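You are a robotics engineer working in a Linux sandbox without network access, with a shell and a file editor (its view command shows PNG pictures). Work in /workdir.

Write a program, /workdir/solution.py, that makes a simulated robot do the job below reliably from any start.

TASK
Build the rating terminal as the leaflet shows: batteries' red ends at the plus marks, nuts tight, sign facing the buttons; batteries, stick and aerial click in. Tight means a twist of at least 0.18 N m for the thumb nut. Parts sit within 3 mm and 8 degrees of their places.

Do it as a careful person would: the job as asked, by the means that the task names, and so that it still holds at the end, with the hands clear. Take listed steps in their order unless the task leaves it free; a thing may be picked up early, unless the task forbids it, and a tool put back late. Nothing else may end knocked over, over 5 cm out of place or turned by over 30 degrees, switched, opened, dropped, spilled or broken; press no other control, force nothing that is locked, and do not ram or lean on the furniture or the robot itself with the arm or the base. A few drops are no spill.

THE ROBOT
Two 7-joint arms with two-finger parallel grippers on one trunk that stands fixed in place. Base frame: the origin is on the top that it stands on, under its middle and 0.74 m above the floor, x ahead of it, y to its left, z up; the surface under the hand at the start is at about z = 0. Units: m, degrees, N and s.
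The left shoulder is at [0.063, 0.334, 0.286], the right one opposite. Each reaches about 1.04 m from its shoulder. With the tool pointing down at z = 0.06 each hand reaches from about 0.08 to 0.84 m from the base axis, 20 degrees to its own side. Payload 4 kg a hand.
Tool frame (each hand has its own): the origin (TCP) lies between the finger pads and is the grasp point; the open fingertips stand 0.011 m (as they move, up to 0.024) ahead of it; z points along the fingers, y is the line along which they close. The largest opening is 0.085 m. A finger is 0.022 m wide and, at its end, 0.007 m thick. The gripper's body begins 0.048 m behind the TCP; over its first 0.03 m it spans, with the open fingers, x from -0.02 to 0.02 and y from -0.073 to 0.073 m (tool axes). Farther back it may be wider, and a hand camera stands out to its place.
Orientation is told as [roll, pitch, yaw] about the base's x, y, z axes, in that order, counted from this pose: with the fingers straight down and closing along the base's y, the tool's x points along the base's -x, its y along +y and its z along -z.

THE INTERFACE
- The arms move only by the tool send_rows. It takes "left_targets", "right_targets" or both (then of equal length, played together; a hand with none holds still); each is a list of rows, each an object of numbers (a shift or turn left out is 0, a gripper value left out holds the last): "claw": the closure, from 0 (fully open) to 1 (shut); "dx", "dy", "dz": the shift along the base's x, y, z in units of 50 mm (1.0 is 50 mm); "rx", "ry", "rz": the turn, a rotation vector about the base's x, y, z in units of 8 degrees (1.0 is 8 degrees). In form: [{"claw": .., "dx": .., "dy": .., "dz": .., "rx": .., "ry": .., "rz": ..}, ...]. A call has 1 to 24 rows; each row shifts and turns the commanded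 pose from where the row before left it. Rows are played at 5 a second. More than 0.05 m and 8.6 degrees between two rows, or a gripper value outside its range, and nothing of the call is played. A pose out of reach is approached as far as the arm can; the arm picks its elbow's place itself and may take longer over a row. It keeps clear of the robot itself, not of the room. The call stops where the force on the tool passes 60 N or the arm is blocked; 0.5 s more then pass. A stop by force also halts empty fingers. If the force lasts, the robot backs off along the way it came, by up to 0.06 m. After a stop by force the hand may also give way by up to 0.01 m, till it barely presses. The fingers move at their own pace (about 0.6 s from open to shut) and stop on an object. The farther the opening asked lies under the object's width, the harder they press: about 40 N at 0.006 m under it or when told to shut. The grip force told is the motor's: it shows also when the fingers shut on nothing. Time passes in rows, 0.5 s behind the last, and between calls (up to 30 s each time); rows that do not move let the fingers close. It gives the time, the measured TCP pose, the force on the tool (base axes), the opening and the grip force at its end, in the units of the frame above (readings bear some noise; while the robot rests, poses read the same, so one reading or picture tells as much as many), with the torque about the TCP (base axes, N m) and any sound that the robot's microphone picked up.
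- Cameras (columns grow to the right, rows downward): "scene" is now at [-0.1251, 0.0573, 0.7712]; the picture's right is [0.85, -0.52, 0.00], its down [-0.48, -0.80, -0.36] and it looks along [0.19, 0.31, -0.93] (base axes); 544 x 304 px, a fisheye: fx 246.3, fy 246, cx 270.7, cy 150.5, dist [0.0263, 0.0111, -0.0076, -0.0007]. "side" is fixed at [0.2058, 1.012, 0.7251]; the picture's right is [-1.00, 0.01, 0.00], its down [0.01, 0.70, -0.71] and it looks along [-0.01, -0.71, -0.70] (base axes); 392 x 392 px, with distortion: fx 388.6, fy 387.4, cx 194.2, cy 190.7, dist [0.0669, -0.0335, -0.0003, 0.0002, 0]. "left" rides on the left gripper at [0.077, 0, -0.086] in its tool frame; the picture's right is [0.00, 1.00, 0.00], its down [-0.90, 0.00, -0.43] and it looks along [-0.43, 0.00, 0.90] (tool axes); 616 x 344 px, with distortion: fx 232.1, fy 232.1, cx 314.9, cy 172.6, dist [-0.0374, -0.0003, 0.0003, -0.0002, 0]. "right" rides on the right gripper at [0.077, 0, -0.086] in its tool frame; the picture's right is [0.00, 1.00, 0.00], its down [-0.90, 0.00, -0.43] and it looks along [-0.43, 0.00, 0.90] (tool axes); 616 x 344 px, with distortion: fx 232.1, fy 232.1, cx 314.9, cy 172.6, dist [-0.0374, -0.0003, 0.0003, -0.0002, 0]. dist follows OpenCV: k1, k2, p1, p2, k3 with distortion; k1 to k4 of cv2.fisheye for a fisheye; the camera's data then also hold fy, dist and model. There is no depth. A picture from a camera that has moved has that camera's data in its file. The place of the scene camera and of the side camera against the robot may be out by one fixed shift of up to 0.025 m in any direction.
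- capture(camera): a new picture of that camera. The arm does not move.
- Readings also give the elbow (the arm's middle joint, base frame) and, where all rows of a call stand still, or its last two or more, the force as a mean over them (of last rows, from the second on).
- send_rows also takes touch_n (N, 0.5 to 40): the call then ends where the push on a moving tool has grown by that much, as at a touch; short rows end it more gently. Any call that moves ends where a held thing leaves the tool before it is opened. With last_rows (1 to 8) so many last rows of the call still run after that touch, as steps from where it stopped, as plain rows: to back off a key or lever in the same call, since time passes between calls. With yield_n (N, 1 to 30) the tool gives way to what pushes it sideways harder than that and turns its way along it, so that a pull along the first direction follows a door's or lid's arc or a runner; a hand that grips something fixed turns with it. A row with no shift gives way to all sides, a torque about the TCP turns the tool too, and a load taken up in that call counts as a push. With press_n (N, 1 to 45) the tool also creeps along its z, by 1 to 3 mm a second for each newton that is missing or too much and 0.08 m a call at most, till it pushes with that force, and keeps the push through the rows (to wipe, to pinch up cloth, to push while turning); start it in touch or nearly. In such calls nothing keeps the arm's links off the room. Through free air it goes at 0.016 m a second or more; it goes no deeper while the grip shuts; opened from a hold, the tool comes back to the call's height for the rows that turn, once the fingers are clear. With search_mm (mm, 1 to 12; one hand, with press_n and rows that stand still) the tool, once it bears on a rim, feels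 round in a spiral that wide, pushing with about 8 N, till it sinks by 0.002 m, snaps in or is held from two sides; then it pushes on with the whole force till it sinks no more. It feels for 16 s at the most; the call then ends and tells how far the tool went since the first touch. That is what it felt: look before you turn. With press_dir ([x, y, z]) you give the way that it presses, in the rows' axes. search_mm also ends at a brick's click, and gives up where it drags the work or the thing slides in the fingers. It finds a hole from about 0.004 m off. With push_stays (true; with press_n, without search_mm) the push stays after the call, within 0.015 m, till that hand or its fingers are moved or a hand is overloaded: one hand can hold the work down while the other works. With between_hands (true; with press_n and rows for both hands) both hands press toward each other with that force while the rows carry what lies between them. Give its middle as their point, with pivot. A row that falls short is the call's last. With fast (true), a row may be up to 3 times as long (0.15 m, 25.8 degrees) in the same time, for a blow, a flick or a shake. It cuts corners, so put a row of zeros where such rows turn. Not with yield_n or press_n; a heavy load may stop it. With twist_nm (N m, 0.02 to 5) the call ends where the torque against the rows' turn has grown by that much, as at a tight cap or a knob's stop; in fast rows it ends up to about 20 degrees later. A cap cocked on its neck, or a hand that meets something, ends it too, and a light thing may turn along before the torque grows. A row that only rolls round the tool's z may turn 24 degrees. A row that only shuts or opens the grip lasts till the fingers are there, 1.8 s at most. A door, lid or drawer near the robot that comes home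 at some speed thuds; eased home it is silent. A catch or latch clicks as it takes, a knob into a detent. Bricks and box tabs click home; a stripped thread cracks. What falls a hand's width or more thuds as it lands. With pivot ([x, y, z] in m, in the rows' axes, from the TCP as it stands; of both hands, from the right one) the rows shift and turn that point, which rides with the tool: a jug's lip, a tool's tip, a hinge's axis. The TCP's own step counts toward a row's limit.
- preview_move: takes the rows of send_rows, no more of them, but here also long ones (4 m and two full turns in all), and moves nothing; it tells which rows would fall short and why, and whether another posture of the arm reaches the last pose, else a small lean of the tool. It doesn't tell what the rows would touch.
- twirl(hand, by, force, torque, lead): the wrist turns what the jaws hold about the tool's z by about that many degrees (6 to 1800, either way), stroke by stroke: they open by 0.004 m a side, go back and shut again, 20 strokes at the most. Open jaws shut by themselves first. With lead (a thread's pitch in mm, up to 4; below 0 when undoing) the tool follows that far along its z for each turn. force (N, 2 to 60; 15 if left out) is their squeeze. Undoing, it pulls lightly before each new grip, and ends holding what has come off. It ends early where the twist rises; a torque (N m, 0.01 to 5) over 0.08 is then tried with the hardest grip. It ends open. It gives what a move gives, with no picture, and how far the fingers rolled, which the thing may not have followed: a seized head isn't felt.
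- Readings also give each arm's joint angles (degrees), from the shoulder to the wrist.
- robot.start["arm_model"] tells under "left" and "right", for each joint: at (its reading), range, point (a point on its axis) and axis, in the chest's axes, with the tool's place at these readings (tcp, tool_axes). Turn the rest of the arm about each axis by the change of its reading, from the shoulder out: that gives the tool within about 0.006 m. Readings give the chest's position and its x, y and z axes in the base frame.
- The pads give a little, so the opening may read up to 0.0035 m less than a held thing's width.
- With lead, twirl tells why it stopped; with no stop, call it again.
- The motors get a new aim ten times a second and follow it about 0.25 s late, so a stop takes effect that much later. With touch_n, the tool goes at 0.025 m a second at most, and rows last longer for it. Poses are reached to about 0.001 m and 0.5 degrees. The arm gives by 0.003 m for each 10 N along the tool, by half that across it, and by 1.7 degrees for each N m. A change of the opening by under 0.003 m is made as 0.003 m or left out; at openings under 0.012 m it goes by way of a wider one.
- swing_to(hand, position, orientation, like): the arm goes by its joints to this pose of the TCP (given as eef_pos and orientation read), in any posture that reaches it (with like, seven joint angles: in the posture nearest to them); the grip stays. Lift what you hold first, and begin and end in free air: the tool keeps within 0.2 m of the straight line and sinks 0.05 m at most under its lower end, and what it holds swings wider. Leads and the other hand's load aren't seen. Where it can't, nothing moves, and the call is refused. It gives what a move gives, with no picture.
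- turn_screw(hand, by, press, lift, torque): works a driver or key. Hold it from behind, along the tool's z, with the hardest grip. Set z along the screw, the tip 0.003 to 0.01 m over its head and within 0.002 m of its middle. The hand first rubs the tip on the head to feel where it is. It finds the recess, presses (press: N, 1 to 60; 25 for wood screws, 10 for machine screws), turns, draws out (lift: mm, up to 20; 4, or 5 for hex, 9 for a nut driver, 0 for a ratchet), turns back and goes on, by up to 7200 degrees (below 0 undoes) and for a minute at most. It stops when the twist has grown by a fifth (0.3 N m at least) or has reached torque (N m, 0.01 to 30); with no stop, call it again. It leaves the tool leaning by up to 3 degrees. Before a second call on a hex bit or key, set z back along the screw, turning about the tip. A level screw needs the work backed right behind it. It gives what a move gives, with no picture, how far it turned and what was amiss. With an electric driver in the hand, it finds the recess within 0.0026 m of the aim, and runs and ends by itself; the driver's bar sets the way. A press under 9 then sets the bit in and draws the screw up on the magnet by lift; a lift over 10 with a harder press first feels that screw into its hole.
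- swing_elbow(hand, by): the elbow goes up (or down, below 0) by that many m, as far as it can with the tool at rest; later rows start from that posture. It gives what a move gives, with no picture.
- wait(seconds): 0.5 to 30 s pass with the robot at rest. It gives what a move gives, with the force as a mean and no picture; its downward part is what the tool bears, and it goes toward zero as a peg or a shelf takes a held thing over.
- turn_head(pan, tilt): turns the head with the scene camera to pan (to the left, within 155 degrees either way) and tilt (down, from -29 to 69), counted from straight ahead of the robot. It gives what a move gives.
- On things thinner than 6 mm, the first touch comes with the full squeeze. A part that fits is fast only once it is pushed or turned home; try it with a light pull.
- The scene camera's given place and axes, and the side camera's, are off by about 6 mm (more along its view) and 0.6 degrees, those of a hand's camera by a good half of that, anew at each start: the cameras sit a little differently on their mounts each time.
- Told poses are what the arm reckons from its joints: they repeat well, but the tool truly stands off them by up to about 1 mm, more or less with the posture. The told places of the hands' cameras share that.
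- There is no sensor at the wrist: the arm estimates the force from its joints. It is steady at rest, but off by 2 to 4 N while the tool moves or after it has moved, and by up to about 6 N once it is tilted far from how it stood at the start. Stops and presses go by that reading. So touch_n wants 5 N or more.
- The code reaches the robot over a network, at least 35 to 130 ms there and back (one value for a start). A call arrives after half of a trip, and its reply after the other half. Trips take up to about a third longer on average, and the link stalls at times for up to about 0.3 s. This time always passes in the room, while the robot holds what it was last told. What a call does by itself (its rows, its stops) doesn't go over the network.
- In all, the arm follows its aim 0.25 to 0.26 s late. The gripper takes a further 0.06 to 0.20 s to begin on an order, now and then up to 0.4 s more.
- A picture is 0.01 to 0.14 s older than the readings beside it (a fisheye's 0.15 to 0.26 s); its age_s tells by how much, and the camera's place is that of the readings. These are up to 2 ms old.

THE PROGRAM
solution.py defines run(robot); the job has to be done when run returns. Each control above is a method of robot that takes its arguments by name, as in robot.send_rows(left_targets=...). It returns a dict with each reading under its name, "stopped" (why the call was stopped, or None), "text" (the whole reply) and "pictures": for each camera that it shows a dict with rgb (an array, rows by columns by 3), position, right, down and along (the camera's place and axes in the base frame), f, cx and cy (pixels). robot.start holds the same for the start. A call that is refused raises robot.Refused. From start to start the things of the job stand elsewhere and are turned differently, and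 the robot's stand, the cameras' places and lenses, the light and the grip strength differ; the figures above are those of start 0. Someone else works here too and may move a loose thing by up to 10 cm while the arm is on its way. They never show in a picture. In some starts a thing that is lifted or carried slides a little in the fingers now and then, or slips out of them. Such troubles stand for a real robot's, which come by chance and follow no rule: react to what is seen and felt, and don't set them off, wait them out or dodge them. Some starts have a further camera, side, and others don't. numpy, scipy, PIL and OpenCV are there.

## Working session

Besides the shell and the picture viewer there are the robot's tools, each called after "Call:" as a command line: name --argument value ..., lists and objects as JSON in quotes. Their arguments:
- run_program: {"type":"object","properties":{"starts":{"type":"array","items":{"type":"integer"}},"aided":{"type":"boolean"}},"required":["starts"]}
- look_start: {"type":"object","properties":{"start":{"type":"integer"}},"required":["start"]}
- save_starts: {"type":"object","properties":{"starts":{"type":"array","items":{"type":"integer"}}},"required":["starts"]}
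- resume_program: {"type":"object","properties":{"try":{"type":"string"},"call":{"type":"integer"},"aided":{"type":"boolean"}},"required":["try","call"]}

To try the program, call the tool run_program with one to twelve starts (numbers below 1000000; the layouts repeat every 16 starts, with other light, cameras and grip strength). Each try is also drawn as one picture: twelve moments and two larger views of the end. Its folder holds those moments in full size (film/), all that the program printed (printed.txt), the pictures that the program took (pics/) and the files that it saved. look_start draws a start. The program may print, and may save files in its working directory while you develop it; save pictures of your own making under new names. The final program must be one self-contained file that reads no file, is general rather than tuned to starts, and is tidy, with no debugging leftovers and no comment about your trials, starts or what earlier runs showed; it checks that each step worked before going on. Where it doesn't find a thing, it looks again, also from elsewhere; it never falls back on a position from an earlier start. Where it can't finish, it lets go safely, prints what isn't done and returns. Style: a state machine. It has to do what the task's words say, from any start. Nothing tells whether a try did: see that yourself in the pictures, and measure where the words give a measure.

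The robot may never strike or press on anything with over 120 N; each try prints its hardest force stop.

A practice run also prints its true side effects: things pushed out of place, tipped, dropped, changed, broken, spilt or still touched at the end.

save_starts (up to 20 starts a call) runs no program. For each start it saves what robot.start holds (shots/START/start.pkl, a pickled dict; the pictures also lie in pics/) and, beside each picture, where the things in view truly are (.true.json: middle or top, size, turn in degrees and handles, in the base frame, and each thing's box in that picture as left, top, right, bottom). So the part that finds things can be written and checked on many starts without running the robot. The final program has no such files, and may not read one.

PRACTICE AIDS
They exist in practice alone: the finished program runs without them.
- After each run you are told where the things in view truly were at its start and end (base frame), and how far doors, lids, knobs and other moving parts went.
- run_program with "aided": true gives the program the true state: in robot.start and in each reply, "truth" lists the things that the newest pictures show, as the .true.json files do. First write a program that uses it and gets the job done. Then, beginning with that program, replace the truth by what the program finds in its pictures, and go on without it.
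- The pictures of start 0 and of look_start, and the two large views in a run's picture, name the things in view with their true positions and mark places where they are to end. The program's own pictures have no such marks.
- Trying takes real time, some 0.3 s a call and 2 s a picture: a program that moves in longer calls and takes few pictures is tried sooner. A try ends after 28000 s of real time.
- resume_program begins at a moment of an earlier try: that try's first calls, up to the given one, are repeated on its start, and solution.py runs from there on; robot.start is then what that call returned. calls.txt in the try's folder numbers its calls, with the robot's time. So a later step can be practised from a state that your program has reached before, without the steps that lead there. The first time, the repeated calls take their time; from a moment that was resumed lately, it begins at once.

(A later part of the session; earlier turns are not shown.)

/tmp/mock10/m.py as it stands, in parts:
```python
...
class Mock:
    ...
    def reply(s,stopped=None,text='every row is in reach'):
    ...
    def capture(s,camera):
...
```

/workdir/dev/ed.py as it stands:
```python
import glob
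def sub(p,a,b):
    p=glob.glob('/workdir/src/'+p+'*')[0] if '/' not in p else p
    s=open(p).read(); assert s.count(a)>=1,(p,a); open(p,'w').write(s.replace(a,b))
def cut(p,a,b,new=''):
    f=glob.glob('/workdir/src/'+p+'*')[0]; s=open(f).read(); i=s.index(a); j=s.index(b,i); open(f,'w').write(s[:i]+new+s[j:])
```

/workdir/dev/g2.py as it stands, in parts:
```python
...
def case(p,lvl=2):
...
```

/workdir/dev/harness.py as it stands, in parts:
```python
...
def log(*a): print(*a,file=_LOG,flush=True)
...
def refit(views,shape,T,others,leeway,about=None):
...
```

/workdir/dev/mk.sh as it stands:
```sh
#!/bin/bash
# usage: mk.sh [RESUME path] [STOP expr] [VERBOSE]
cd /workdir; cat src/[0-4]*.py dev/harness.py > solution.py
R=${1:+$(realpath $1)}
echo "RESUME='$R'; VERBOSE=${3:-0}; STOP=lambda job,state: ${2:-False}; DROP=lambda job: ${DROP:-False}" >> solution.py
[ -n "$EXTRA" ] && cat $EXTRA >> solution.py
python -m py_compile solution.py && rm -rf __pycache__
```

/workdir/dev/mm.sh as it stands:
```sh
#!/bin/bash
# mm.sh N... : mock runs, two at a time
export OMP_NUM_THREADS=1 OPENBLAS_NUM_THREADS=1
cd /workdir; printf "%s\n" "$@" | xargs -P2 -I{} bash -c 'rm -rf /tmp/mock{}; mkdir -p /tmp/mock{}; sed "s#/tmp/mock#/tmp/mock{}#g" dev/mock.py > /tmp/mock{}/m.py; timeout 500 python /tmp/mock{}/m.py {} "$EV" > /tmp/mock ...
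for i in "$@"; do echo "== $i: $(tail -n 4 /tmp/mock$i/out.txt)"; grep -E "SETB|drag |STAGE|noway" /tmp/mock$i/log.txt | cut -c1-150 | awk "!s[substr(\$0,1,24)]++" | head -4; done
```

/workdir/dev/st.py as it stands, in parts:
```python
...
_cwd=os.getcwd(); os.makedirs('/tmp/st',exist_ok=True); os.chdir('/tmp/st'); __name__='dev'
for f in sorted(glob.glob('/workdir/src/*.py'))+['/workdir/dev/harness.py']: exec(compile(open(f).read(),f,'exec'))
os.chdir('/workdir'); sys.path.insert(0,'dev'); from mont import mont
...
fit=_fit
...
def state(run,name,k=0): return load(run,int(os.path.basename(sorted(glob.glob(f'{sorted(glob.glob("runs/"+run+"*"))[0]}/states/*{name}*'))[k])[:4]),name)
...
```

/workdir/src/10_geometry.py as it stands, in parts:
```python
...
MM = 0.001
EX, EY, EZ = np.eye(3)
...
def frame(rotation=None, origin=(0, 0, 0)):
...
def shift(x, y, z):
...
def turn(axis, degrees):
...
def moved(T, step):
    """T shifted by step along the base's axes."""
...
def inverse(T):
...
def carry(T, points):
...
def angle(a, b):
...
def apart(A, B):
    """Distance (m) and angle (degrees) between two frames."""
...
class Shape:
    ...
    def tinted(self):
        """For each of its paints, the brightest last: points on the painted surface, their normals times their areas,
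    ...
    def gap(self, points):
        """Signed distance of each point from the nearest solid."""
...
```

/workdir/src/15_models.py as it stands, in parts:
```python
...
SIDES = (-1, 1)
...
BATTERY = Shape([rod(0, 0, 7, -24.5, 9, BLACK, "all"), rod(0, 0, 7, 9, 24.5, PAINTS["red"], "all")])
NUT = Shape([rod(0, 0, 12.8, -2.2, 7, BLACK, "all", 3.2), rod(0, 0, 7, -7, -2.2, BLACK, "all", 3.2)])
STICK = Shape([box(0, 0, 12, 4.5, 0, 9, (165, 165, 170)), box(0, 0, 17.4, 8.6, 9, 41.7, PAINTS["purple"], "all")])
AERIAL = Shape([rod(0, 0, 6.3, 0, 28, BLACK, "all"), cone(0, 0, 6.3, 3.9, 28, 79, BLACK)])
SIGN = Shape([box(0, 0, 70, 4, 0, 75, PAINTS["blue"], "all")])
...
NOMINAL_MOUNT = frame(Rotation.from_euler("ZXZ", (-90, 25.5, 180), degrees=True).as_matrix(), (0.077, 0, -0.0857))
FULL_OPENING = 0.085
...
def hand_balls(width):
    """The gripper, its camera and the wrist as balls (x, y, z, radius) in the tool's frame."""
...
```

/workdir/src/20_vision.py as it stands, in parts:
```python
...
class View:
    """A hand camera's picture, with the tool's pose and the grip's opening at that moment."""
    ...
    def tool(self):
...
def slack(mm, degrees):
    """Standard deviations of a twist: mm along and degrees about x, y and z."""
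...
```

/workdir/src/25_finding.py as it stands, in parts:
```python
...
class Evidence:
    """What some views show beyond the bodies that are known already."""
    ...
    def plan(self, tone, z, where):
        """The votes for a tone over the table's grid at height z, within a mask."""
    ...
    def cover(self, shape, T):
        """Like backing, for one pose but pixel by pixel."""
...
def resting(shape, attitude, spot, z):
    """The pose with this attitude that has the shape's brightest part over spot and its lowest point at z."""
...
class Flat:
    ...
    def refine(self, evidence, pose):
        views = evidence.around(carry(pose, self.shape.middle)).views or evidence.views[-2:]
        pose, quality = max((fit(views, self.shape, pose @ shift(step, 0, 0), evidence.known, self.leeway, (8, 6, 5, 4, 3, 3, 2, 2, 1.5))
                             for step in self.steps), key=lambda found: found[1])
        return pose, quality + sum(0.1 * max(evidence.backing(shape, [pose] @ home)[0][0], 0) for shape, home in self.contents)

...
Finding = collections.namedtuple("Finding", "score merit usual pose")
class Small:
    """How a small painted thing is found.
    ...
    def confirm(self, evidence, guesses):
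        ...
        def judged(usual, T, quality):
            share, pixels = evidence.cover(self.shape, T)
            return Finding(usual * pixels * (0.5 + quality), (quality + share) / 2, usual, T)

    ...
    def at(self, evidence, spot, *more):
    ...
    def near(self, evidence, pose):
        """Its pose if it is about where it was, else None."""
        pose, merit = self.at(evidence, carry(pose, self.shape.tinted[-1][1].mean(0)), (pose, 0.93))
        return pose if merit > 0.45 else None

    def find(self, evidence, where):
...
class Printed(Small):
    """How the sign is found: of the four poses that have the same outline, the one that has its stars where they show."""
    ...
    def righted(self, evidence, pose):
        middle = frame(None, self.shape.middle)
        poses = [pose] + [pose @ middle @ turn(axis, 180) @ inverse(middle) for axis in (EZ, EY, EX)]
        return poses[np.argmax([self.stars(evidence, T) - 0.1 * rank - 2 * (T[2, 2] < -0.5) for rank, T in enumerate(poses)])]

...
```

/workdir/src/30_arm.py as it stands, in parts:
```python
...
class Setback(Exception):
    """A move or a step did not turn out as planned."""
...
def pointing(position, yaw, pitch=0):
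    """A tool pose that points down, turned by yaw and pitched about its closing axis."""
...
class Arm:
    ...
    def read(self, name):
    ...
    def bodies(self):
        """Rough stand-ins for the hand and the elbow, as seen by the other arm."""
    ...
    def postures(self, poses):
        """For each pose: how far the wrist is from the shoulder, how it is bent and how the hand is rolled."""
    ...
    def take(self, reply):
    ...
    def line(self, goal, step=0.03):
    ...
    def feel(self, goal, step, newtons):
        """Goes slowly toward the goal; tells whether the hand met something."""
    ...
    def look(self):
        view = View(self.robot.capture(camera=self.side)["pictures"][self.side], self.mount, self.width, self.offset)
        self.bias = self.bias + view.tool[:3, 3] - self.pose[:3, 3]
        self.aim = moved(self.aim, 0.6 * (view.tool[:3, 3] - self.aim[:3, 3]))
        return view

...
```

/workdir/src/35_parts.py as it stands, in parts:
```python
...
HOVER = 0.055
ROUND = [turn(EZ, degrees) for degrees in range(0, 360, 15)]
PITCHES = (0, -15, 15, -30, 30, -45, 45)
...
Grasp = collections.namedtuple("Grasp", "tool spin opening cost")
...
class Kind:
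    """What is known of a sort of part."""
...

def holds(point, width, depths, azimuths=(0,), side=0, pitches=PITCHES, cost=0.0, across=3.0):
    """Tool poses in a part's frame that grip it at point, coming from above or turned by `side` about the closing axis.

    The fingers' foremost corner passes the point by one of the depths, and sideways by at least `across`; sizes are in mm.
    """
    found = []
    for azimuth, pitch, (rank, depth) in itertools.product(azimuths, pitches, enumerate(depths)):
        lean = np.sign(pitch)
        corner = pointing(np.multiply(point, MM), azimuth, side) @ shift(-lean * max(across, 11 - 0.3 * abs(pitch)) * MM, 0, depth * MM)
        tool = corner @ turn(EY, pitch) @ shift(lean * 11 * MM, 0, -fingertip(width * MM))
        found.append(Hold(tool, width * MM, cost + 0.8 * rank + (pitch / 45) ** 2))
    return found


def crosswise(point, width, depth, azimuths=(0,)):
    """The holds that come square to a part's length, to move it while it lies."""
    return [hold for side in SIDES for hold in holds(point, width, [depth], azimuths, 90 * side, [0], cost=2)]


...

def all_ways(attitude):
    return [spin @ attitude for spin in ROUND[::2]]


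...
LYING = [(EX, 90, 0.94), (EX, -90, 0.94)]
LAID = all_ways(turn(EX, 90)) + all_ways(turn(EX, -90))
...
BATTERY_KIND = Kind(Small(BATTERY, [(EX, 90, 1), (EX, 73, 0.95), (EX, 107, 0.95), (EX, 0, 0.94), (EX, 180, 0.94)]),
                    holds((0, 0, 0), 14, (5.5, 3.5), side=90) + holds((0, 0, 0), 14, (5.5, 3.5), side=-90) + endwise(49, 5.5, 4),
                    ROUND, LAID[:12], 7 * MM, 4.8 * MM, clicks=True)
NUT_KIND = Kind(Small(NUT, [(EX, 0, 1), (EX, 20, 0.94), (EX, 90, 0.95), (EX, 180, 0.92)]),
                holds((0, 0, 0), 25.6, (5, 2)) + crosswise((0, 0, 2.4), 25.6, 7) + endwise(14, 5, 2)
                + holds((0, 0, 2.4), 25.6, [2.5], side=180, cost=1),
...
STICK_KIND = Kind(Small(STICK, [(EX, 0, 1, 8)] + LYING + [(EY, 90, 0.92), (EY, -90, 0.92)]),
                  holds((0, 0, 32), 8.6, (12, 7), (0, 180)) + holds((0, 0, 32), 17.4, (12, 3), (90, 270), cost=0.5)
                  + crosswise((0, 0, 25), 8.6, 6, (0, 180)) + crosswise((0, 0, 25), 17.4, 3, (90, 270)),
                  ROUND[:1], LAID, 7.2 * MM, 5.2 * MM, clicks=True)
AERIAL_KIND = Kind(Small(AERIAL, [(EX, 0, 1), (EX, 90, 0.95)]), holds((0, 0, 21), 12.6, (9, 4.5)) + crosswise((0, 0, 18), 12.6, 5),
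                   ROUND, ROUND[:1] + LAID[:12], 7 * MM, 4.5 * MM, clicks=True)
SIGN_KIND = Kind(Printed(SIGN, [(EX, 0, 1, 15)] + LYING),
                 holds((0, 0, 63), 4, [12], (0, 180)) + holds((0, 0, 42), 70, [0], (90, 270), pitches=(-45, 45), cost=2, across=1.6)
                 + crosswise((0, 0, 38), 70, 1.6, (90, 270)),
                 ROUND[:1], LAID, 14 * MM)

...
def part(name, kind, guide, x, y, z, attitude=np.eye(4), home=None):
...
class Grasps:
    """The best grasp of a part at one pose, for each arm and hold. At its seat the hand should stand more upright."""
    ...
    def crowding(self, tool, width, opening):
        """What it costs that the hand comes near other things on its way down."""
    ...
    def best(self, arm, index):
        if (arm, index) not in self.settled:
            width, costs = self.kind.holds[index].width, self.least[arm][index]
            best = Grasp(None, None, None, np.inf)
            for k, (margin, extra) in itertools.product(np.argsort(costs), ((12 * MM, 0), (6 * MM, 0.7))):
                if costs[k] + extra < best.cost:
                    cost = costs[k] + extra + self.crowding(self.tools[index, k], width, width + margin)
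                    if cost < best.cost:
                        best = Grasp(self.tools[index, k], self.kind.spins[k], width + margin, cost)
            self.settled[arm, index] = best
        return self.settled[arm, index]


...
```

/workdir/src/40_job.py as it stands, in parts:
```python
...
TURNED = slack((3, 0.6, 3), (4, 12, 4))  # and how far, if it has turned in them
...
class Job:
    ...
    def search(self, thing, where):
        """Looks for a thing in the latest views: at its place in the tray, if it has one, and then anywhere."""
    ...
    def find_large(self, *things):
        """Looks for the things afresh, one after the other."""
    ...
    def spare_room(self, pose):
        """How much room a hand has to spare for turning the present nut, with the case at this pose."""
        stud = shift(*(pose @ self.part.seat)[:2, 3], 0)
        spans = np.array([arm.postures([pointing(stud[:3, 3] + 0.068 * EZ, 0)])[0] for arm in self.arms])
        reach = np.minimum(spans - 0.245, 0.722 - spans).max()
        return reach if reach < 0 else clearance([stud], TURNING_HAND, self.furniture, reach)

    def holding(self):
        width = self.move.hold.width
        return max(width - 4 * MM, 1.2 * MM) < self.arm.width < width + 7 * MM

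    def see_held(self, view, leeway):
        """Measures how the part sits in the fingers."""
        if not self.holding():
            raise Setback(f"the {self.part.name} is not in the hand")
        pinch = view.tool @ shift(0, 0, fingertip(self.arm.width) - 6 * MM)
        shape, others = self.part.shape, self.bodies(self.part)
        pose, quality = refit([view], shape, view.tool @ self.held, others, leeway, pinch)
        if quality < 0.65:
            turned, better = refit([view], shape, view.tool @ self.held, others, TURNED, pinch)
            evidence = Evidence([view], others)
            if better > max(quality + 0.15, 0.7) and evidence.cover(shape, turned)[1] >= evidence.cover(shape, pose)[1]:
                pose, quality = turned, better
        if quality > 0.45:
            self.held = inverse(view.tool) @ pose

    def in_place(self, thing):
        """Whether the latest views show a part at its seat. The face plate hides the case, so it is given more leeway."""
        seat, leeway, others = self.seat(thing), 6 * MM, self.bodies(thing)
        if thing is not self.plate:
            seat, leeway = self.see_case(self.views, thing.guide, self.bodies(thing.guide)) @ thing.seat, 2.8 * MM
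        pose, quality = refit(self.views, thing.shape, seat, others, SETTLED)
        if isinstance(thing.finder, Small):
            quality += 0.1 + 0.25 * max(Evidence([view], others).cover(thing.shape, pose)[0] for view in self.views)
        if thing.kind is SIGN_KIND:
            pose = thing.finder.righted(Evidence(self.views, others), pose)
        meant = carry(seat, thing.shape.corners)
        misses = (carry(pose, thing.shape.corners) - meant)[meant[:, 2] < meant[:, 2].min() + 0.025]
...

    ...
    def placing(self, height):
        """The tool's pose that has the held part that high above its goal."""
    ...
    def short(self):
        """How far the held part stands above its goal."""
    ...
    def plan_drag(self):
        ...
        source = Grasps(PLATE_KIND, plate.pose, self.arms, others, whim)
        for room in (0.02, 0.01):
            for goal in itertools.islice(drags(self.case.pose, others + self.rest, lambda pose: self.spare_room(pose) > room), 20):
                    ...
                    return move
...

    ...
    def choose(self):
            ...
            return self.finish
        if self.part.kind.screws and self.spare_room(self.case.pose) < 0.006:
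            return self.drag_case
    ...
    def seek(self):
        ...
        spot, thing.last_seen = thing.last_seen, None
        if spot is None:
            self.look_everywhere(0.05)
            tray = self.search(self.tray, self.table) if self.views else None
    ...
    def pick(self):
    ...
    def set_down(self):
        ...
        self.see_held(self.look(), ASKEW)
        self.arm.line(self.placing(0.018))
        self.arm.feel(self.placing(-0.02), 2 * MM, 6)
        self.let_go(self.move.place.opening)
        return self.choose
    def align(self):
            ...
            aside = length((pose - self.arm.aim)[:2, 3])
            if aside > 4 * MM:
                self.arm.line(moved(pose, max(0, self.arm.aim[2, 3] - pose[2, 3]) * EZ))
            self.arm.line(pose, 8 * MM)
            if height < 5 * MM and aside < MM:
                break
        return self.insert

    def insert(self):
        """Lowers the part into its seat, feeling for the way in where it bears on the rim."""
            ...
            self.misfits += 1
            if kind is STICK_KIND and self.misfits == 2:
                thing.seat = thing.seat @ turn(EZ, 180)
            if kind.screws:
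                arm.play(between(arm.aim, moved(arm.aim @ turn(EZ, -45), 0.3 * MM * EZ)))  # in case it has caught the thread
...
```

```bash
cd /workdir; cp -r src /tmp/src_bak6; cat > /tmp/e.py <<'EOF'
import sys; sys.path.insert(0,'/workdir/dev')
from ed import *
# 1
sub('30','''        view = View(self.robot.capture(camera=self.side)["pictures"][self.side], self.mount, self.width, self.offset)
''','''        reply = self.robot.capture(camera=self.side)
        self.take(reply)
        view = View(reply["pictures"][self.side], self.mount, self.width, self.offset)
''')
# 2
sub('40','max(width - 4 * MM, 1.2 * MM) < self.arm.width','width - 2.4 * MM < self.arm.width')
cut('40','        shape, others = self.part.shape, self.bodies(self.part)\n','        if quality > 0.45:\n            self.held','''        shape, others, expected = self.part.shape, self.bodies(self.part), view.tool @ self.held
        pose, quality = refit([view], shape, expected, others, leeway, pinch)
        if quality < 0.65:
            evidence = Evidence([view], others)
            slid = max((moved(expected, -drop * MM * EZ) for drop in range(0, 45, 4)), key=lambda T: evidence.cover(shape, T)[1])
            for start in [expected] + [slid] * (apart(slid, expected)[0] > 5 * MM):
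                other, better = refit([view], shape, start, others, TURNED, pinch)
                if better > max(quality + 0.15, 0.7) and evidence.cover(shape, other)[1] >= evidence.cover(shape, pose)[1]:
                    pose, quality = other, better
''')
# 3
cut('40','            if aside > 4 * MM:\n','            if height < 5 * MM and aside < MM:','''            self.arm.line(moved(pose, max(0, self.arm.aim[2, 3] - pose[2, 3]) * EZ))
            if self.arm.aim[2, 3] > pose[2, 3] + 0.1 * MM and self.arm.feel(pose, 4 * MM, 9):
                self.misfits += 1
                self.held = inverse(self.arm.pose) @ moved(self.arm.pose @ self.held, (thing.kind.depth - self.short()) * EZ)
                raise Setback(f"the {thing.name} hangs lower than it seemed")
''')
sub('40','''        self.arm.line(self.placing(0.018))
        self.arm.feel(self.placing(-0.02), 2 * MM, 6)
''','''        self.arm.line(self.placing(0.03))
        self.arm.feel(self.placing(-0.02), 2 * MM, 6)
''')
# 4
sub('40','''        spans = np.array([arm.postures([pointing(stud[:3, 3] + 0.068 * EZ, 0)])[0] for arm in self.arms])
        reach = np.minimum(spans - 0.245, 0.722 - spans).max()
''','''        spans = np.array([arm.postures([pointing(stud[:3, 3] + z * EZ, 0) for z in (0.068, 0.068 + HOVER)])[0] for arm in self.arms])
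        reach = np.minimum(spans - 0.245, 0.722 - spans).min(1).max()
''')
sub('40','self.spare_room(self.case.pose) < 0.006:','self.spare_room(self.case.pose) < min(4 + 2 * self.part.tries, 10) * MM:')
sub('40','for room in (0.02, 0.01):','for room in (0.02, 0.012):')
# 5
cut('35','def crosswise','def all_ways','''def crosswise(heights, width, depth, azimuths=(0,)):
    """The holds that come square to a part's length at one of the heights, to move it while it lies."""
    return [hold for (rank, z), side in itertools.product(enumerate(heights), SIDES)
            for hold in holds((0, 0, z), width, [depth], azimuths, 90 * side, [0], cost=2 + rank)]


def endwise(shape, depth, cost, spins=ROUND[:1]):
    """The holds that close on the two ends of a part, with the fingers in the middle or to one side."""
    return [hold._replace(tool=frame(None, shape.middle) @ spin @ turn(EX, 90) @ hold.tool @ shift(aside * 7 * MM, 0, 0))
            for spin, aside in itertools.product(spins, (0, -1, 1))
            for hold in holds((0, 0, 0), (shape.hi - shape.lo)[2] / MM, [depth], (0, 180), pitches=[0], cost=cost + abs(aside))]


''')
sub('35','endwise(49, 5.5, 4)','endwise(BATTERY, 5.5, 4)')
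sub('35','crosswise((0, 0, 2.4), 25.6, 7) + endwise(14, 5, 2)','crosswise([2.4], 25.6, 7) + endwise(NUT, 5, 2)')
sub('35','''+ crosswise((0, 0, 25), 8.6, 6, (0, 180)) + crosswise((0, 0, 25), 17.4, 3, (90, 270)),
                  ROUND[:1], LAID, 7.2 * MM, 5.2 * MM, clicks=True)''','''+ crosswise([25, 14, 38], 8.6, 6, (0, 180)) + crosswise([25, 14, 38], 17.4, 3, (90, 270))
                  + endwise(STICK, 3, 4, ROUND[::6]), ROUND[:1], LAID, 7.2 * MM, 5.9 * MM, clicks=True)''')
sub('35','''AERIAL_KIND = Kind(Small(AERIAL, [(EX, 0, 1), (EX, 90, 0.95)]), holds((0, 0, 21), 12.6, (9, 4.5)) + crosswise((0, 0, 18), 12.6, 5),
''','''AERIAL_KIND = Kind(Small(AERIAL, [(EX, 0, 1), (EX, 91, 0.95), (EX, 75, 0.9), (EX, 105, 0.9)]),
                   holds((0, 0, 21), 12.6, (9, 4.5)) + crosswise([18, 6, 38], 12.6, 5) + endwise(AERIAL, 4, 5),
''')
sub('35','''Printed(SIGN, [(EX, 0, 1, 15)] + LYING),''','''Printed(SIGN, [(EX, 0, 1, 15), (EX, 0, 0.9), (EX, 70, 0.9), (EX, -70, 0.9)] + LYING),''')
sub('35','''+ crosswise((0, 0, 38), 70, 1.6, (90, 270)),
                 ROUND[:1], LAID, 14 * MM)''','''+ crosswise([38, 18, 58], 70, 1.6, (90, 270)) + endwise(SIGN, 1.6, 4, ROUND[::12]),
                 ROUND[:1], LAID, 14 * MM, 8 * MM)''')
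sub('35','''                    cost = costs[k] + extra + self.crowding(self.tools[index, k], width, width + margin)
                    if cost < best.cost:
                        best = Grasp(self.tools[index, k], self.kind.spins[k], width + margin, cost)
''','''                    tool, opening = self.tools[index, k], min(width + margin, FULL_OPENING)
                    cost = costs[k] + extra + self.crowding(tool, width, opening)
                    if cost < best.cost:
                        best = Grasp(tool, self.kind.spins[k], opening, cost)
''')
# 6
sub('25','''            share, pixels = evidence.cover(self.shape, T)
            return Finding''','''            inner = carry(T, (self.shape.corners + self.shape.middle) / 2)
            if np.mean(np.min([shape.gap(carry(inverse(pose), inner)) for shape, pose in known], 0) < -1.5 * MM) > 0.35:
                return Finding(-np.inf, 0, usual, T)
            share, pixels = evidence.cover(self.shape, T)
            return Finding''')
sub('40','        if spot is None:\n            self.look_everywhere','        if spot is None or thing.tries % 4 == 3:\n            self.look_everywhere')
# 7
cut('25','        pose, quality = max((fit(views, self.shape, pose @ shift(step','        return pose, quality + sum','''        if any(view.mount is NOMINAL_MOUNT for view in views):  # the views do not agree while their camera's place is not known
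            fits = [fit([view], self.shape, pose, evidence.known, slack((6, 6, 4), (0.5, 0.5, 3)), (12, 10, 8, 6, 5, 4, 3, 3, 2, 2, 1.5))
                    for view in views]
            fits = [(moved(T, (pose[2, 3] - T[2, 3]) * EZ), quality - 0.15) for T, quality in fits]
        else:
            fits = [fit(views, self.shape, pose @ shift(step, 0, 0), evidence.known, self.leeway, (8, 6, 5, 4, 3, 3, 2, 2, 1.5))
                    for step in self.steps]
        pose, quality = max(fits, key=lambda found: found[1])
''')
# 8
sub('25','''        pose, merit = self.at(evidence, carry(pose, self.shape.tinted[-1][1].mean(0)), (pose, 0.93))
        return pose if merit > 0.45 else None
''','''        found, merit = self.at(evidence, carry(pose, self.shape.tinted[-1][1].mean(0)), (pose, 0.93))
        return self.righted(evidence, found @ turn(EZ, 180 * (found[:3, 0] @ pose[:3, 0] < 0))) if merit > 0.45 else None

    def righted(self, evidence, pose):
        """Of the poses that have the same outline, the one that the views speak for."""
        return pose
''')
sub('40','''            quality += 0.1 + 0.25 * max(Evidence([view], others).cover(thing.shape, pose)[0] for view in self.views)
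        if thing.kind is SIGN_KIND:
''','''            quality += 0.1 + 0.25 * max(Evidence([view], others).cover(thing.shape, pose)[0] for view in self.views)
''')
sub('40','''            if kind is STICK_KIND and self.misfits == 2:
                thing.seat = thing.seat @ turn(EZ, 180)
''','')
EOF
python /tmp/e.py && dev/mk.sh && cat > /tmp/t.py <<'EOF'
exec(open('/workdir/dev/st.py').read())
import time
for d in sorted(glob.glob('runs/03[12]_start*')):
    run=d[5:]
    try: job=state(run,'calibrate',0)
    except Exception as e: print(run,e); continue
    truth=state(run,'choose',0)
    for v in job.views: v.mount=NOMINAL_MOUNT; v.offset=np.zeros(3)
    job.leaflet=None; t0=time.time()
    job.find_large(job.tray,job.case,job.board,job.plate)
    print(run,[None if a.pose is None else (round(apart(a.pose,b.pose)[0]*1e3),round(apart(a.pose,b.pose)[1])) for a,b in zip((job.tray,job.case,job.board,job.plate),(truth.tray,truth.case,truth.board,truth.plate))],round(time.time()-t0),flush=True)
EOF
python /tmp/t.py
```

```text
031_start10 [(2, 0), (3, 0), (7, 0), (5, 0)] 6
031_start11 [(5, 1), (3, 0), (3, 180), (2, 0)] 6
031_start14 [(3, 0), (3, 0), (13, 180), (3, 1)] 7
031_start17 [(2, 0), (3, 0), (3, 180), (2, 0)] 7
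031_start18 [(3, 0), (3, 0), (12, 180), (12, 5)] 6
031_start29 [(6, 1), (5, 0), (8, 180), (6, 1)] 7
031_start38 [(10, 0), (4, 0), (3, 0), (3, 0)] 7
031_start9 [(2, 0), (0, 0), (3, 0), (2, 8)] 7
032_start10 [(4, 1), (6, 1), (14, 180), (5, 0)] 7
032_start14 [(3, 0), (3, 0), (13, 180), (4, 0)] 6
032_start17 [(2, 0), (1, 0), (3, 0), (2, 0)] 5
032_start41 [(3, 0), (3, 0), (12, 0), (15, 7)] 6
032_start42 [(4, 0), (1, 0), (3, 0), (2, 0)] 5
032_start44 [(4, 0), (7, 0), (10, 180), (9, 0)] 5
032_start45 [(8, 0), (2, 0), (7, 180), (3, 0)] 6
032_start9 [(2, 0), (1, 0), (2, 180), (1, 8)] 6
```

```bash
cd /workdir; cat > /tmp/t.py <<'EOF'
exec(open('/workdir/dev/st.py').read())
import time
for d in sorted(glob.glob('runs/03[012]_start*')):
    run=d[5:]
    if 'the case was not found' not in open(d+'/log.txt').read(): continue
    job=state(run,'recover',0)
    if job.part is not None: continue
    truth=state(run,'choose',0)
    for v in job.views: v.mount=NOMINAL_MOUNT; v.offset=np.zeros(3)
    job.leaflet=None; t0=time.time()
    job.find_large(job.tray,job.case,job.board,job.plate)
    print(run,[None if a.pose is None else (round(apart(a.pose,b.pose)[0]*1e3),round(apart(a.pose,b.pose)[1])) for a,b in zip((job.tray,job.case,job.board,job.plate),(truth.tray,truth.case,truth.board,truth.plate))],round(time.time()-t0),flush=True)
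EOF
python /tmp/t.py; python dev/nv.py 032_start14 -3 032_start10 -3; dev/mm.sh 1 13
```

```text
030_start7 [(5, 0), (4, 0), (5, 180), (4, 0)] 7
032_start10 [(3, 0), (5, 1), (14, 180), (5, 0)] 7
032_start41 [(4, 1), (4, 0), (3, 180), (2, 7)] 8
032_start44 [(5, 1), (7, 0), (10, 180), (9, 1)] 6
032_start14 sign None (array([ 371.98, -369.56,   37.22]), 1) 8
   right seat 0.2 0.004 1
032_start10 memory stick [0.31 0.09 0.02] (array([305.88,  90.31,  20.97]), 90) 2
   no grasp takes the memory stick further
== 1: The terminal is built.
fitted 15 time 317.79999999999114
     drag right [11.01 -0.03] -13.0 room -0.004 0.027
== 13: The terminal is built.
fitted 15 time 372.9999999999885
     move left STAGE [420. 328.   7.] cost 17.8 tilt 45,45 open 32,38 [ 0.32 44.87 -1.18]
```

View /tmp/a.png

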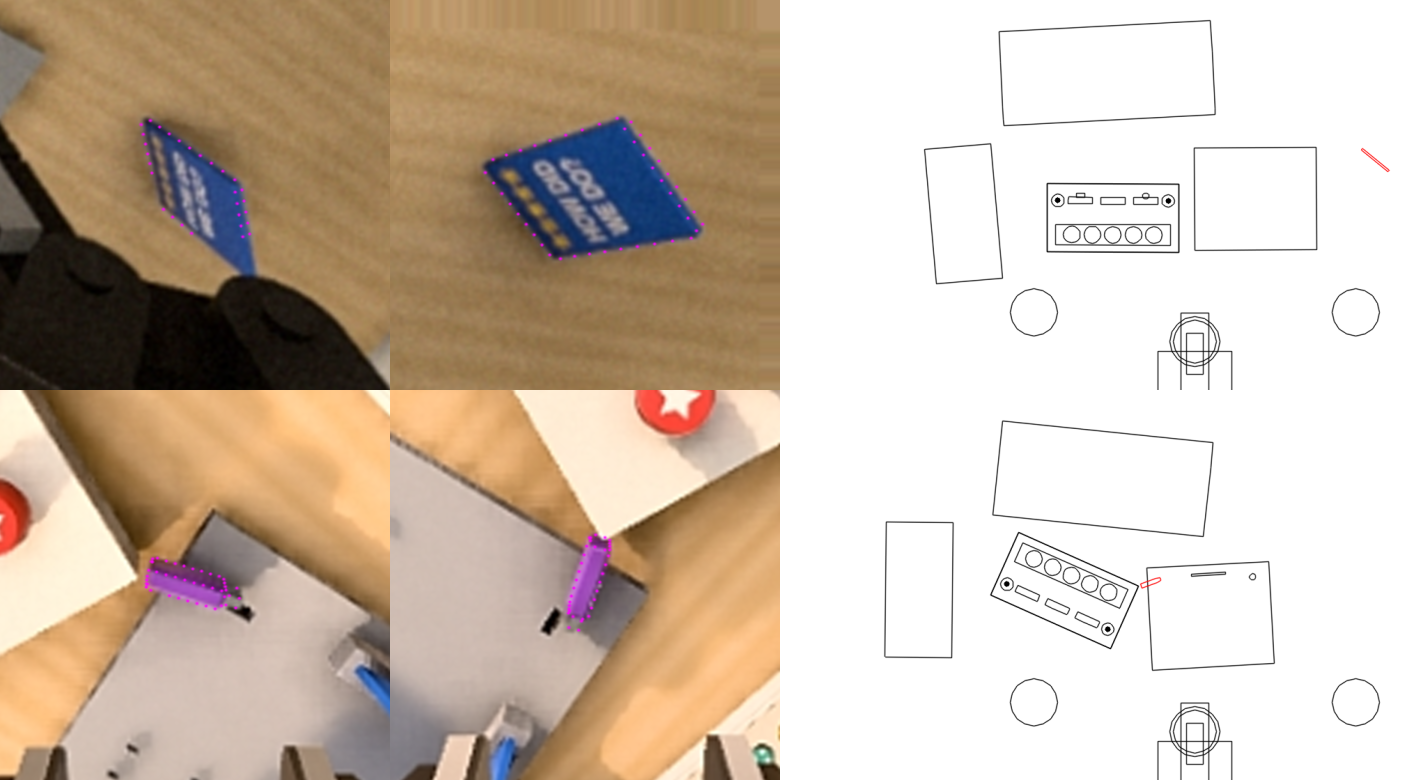

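```bash
cd /workdir; cat > /tmp/e.py <<'EOF'
import sys; sys.path.insert(0,'/workdir/dev')
from ed import *
sub('35','+ endwise(STICK, 3, 4, ROUND[::6]), ROUND[:1], LAID, 7.2 * MM','+ endwise(STICK, 3, 4, ROUND[::6]), ROUND[:1], LAID + all_ways(turn(EY, 90)) + all_ways(turn(EY, -90)), 7.2 * MM')
sub('35','''holds((0, 0, 63), 4, [12], (0, 180)) + holds((0, 0, 42), 70, [0], (90, 270), pitches=(-45, 45), cost=2, across=1.6)
''','''holds((0, 0, 63), 4, [12], (0, 180)) + holds((0, 0, 42), 70, [0], (90, 270), 0, (-45, 45), cost=2, across=1.6)
                 + holds((0, 0, 33), 70, [0], (90, 270), 180, (-45, 45), cost=2, across=1.6)
''')
sub('25','- 0.1 * rank - 2 * (T[2, 2] < -0.5)','- 0.1 * rank - 0.3 * (T[2, 2] < -0.5)')
EOF
python /tmp/e.py; python dev/nv.py 032_start14 -3 032_start10 -3; DROP="job.part.name in ('sign','aerial','memory stick')" dev/mk.sh
```

```text
032_start14 sign None (array([ 371.98, -369.56,   37.22]), 179) 8
   no grasp takes the sign further
032_start10 memory stick [0.31 0.09 0.02] (array([305.88,  90.31,  20.97]), 90) 2
   right [ 0.4  -0.07  0.01] 2.2 0.0086 1
```

```bash
cd /workdir; cat > /tmp/t.py <<'EOF'
exec(open('/workdir/dev/st.py').read())
job=state('032_start14','recover',-3); t=job.part; t.pose=None
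t.pose=job.search(t,job.table); print(job.right_end)
G=Grasps(t.kind,t.pose,job.arms,job.bodies(t),0)
for i,h in enumerate(t.kind.holds):
    T=G.tools[i,0]
    if T[2,2]<-0.5: print(i,h.width,T[:3,3],T[:3,2],[(np.array(a.postures([T])).ravel(),G.least[a][i],G.best(a,i).cost) for a in job.arms[1:]])
EOF
python /tmp/t.py
```

```text
-0.6439999999999999
18 0.07 [ 0.38 -0.37  0.06] [-0.55  0.45 -0.7 ] [(array([  0.52,  79.51, -10.71]), array([2.3]), np.float64(2.3019535862170466))]
19 0.07 [ 0.37 -0.37  0.06] [ 0.55 -0.44 -0.71] [(array([  0.17,  57.28, 147.06]), array([inf]), inf)]
20 0.07 [ 0.37 -0.37  0.06] [ 0.55 -0.44 -0.71] [(array([  0.17,  57.28, -32.94]), array([inf]), inf)]
21 0.07 [ 0.38 -0.37  0.06] [-0.55  0.45 -0.7 ] [(array([  0.52,  79.51, 169.29]), array([5.12]), np.float64(5.117582789190446))]
```

```bash
cd /workdir; cat > /tmp/t.py <<'EOF'
exec(open('/workdir/dev/st.py').read())
job=state('032_start14','recover',-3); t=job.part
for att in (turn(EX,90),turn(EX,-90)):
  t.pose=shift(.35,-.33,.002)@turn(EZ,20)@att
  G=Grasps(t.kind,t.pose,job.arms,job.bodies(t),0)
  for i,h in enumerate(t.kind.holds):
    T=G.tools[i,0]
    if T[2,2]<-0.5: print(i,h.width,T[:3,2],G.least[job.right][i],round(G.best(job.right,i).cost,1), round(carry(T,hand_balls(h.width)[:,:3])[:,2].min()*1e3,1))
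EOF
python /tmp/t.py
```

```text
15 0.07 [-0.24  0.66 -0.71] [2.25] inf -12.0
16 0.07 [-0.24  0.66 -0.71] [4.55] inf -12.0
18 0.07 [ 0.24 -0.66 -0.71] [inf] inf -12.0
21 0.07 [ 0.24 -0.66 -0.71] [2.25] inf -12.0
23 0.07 [-0. -0. -1.] [0.6] 0.6 0.4
24 0.07 [-0. -0. -1.] [0.46] 0.5 0.4
27 0.07 [-0. -0. -1.] [0.73] 0.7 0.4
28 0.07 [-0. -0. -1.] [0.6] 0.6 0.4
31 0.07 [-0. -0. -1.] [0.49] 0.5 0.4
32 0.07 [-0. -0. -1.] [0.32] 0.3 0.4
40 0.075 [-0. -0. -1.] [0.44] 0.4 0.4
41 0.075 [-0. -0. -1.] [1.5] 1.5 0.4
42 0.075 [-0. -0. -1.] [0.55] 0.5 0.4
43 0.075 [-0. -0. -1.] [1.45] 1.5 0.4
44 0.075 [-0. -0. -1.] [0.35] 0.4 0.4
45 0.075 [-0. -0. -1.] [1.55] 1.6 0.4
14 0.07 [ 0.24 -0.66 -0.71] [inf] inf -12.0
17 0.07 [ 0.24 -0.66 -0.71] [2.25] inf -12.0
19 0.07 [-0.24  0.66 -0.71] [2.25] inf -12.0
20 0.07 [-0.24  0.66 -0.71] [5.] inf -12.0
22 0.07 [ 0.  0. -1.] [0.97] 1.0 0.4
25 0.07 [ 0.  0. -1.] [1.05] 1.0 0.4
26 0.07 [ 0.  0. -1.] [0.85] 0.9 0.4
29 0.07 [ 0.  0. -1.] [0.94] 0.9 0.4
30 0.07 [ 0.  0. -1.] [1.07] 5.0 0.4
33 0.07 [ 0.  0. -1.] [1.12] 5.0 0.4
34 0.075 [-0.  0. -1.] [3.53] inf 0.4
35 0.075 [-0.  0. -1.] [0.94] inf 0.4
36 0.075 [-0.  0. -1.] [3.41] inf 0.4
37 0.075 [-0.  0. -1.] [1.11] 18.3 0.4
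38 0.075 [-0.  0. -1.] [3.66] 20.9 0.4
39 0.075 [-0.  0. -1.] [0.78] inf 0.4
```

```bash
cd /workdir; cat > /tmp/e.py <<'EOF'
import sys; sys.path.insert(0,'/workdir/dev')
from ed import *
sub('35','''    """The holds that come square to a part's length at one of the heights, to move it while it lies."""''','''    """The holds that suit a part while it lies: square to its length at one of the heights, or aslant to stand it up."""''')
sub('35','azimuths, 90 * side, [0], cost=2 + rank)]','azimuths, 90 * side, (0, -45, 45), 2 + rank)]')
cut('35','                 holds((0, 0, 63), 4, [12], (0, 180)) +','                 ROUND[:1], LAID, 14 * MM','''                 holds((0, 0, 63), 4, [12], (0, 180)) + crosswise([38, 58, 18], 70, 1.6, (90, 270)) + endwise(SIGN, 1.6, 4, ROUND[::12]),
''')
sub('35','''pitches=PITCHES, cost=0.0, across=3.0):''','pitches=PITCHES, cost=0.0):')
sub('35','''by one of the depths, and sideways by at least `across`; sizes are in mm.''','by one of the depths, and sideways by 3 at least; sizes are in mm.')
sub('35','max(across, 11 - 0.3','max(3, 11 - 0.3')
sub('35','crosswise([25, 14, 38], 8.6','crosswise([29, 14, 38], 8.6')
sub('35','crosswise([25, 14, 38], 17.4','crosswise([29, 14, 38], 17.4')
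sub('35','crosswise([18, 6, 38], 12.6','crosswise([22, 6, 38], 12.6')
EOF
python /tmp/e.py; cat > /tmp/t.py <<'EOF'
exec(open('/workdir/dev/st.py').read())
import time
np.random.seed(1)
job=state('032_start14','choose',-1)
def chain(t,pose):
    job.part,job.held,job.misfits=t,None,0; t.fitted=False; t.pose=pose; t.tries=0; out=[]
    for k in range(6):
        t0=time.time()
        try: m=job.plan()
        except Setback as e: out.append('NO'); break
        seat=np.allclose(m.goal,job.seat(t)); out.append(f"{'seat' if seat else 'st%.0f'%angle(m.goal[:3,2],EZ)}:{m.cost:.0f}/{angle(m.pick.tool[:3,2],-EZ):.0f},{angle(m.place.tool[:3,2],-EZ):.0f}/w{m.hold.width*1e3:.0f}/{time.time()-t0:.0f}s")
        if seat: break
        t.pose=m.goal; t.tries+=1
    t.pose=job.seat(t); return ' '.join(out)
for idx,atts in ((10,[(EX,90),(EX,180)]),(12,[(EX,90),(EY,90)]),(13,[(EX,91)]),(14,[(EX,90),(EX,-90),(EX,180)]),(4,[(EX,101),(EX,180)])):
    t=job.parts[idx]
    for o in job.parts[idx+1:]: o.fitted=False; o.pose=None
    for o in job.parts[:idx]: o.fitted=True; o.pose=job.seat(o)
    for ax,d in atts:
        for yaw in (10,130,250):
            P=resting(t.shape,turn(EZ,yaw)@turn(ax,d),np.array([.33,-.1,0]),0.012)
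            print(t.name,ax,d,yaw,chain(t,P),flush=True)
EOF
python /tmp/t.py
```

```text
thumb nut [1. 0. 0.] 90 10 st0:10/45,45/w26/0s seat:0/0,0/w26/0s
thumb nut [1. 0. 0.] 90 130 st0:10/45,45/w26/0s seat:0/0,0/w26/0s
thumb nut [1. 0. 0.] 90 250 st0:10/45,45/w26/0s seat:0/0,0/w26/0s
thumb nut [1. 0. 0.] 180 10 st90:11/45,45/w26/1s st0:12/45,45/w26/0s seat:0/0,0/w26/0s
thumb nut [1. 0. 0.] 180 130 st90:11/45,45/w26/1s st0:12/45,45/w26/0s seat:0/0,0/w26/0s
thumb nut [1. 0. 0.] 180 250 st90:11/45,45/w26/1s st0:12/45,45/w26/0s seat:0/0,0/w26/0s
memory stick [1. 0. 0.] 90 10 st90:2/0,0/w17/0s seat:13/45,45/w17/0s
memory stick [1. 0. 0.] 90 130 seat:11/45,45/w17/0s
memory stick [1. 0. 0.] 90 250 seat:13/45,45/w17/0s
memory stick [0. 1. 0.] 90 10 st90:2/0,0/w9/1s seat:13/45,45/w9/0s
memory stick [0. 1. 0.] 90 130 st90:2/0,0/w9/0s seat:13/45,45/w9/0s
memory stick [0. 1. 0.] 90 250 seat:15/45,45/w9/0s
aerial [1. 0. 0.] 91 10 seat:11/46,45/w13/0s
aerial [1. 0. 0.] 91 130 seat:11/46,45/w13/0s
aerial [1. 0. 0.] 91 250 seat:11/46,45/w13/0s
sign [1. 0. 0.] 90 10 st90:4/0,0/w75/1s seat:12/45,45/w70/0s
sign [1. 0. 0.] 90 130 st90:4/0,0/w70/1s seat:12/45,45/w70/0s
sign [1. 0. 0.] 90 250 seat:11/45,45/w70/0s
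sign [1. 0. 0.] -90 10 seat:22/45,45/w70/1s
sign [1. 0. 0.] -90 130 st90:3/0,0/w70/0s seat:12/45,45/w70/0s
sign [1. 0. 0.] -90 250 seat:11/45,45/w70/0s
sign [1. 0. 0.] 180 10 st90:8/45,45/w70/1s seat:12/45,45/w70/0s
sign [1. 0. 0.] 180 130 st90:8/45,45/w70/1s seat:12/45,45/w70/0s
sign [1. 0. 0.] 180 250 st90:8/45,45/w70/1s seat:12/45,45/w70/0s
red button [1. 0. 0.] 101 10 st101:5/34,34/w34/0s seat:11/56,45/w28/0s
red button [1. 0. 0.] 101 130 st101:5/34,34/w34/0s seat:13/56,45/w28/0s
red button [1. 0. 0.] 101 250 st101:5/34,34/w34/0s seat:12/56,45/w28/0s
red button [1. 0. 0.] 180 10 st101:6/45,34/w34/0s seat:12/56,45/w28/0s
red button [1. 0. 0.] 180 130 st101:6/45,34/w34/0s seat:12/56,45/w28/0s
red button [1. 0. 0.] 180 250 st101:6/45,34/w34/0s seat:12/56,45/w28/0s
```

```bash
cd /workdir; DROP="job.part.name in ('sign','aerial','memory stick')" dev/mk.sh
```

```text
(no output)
```

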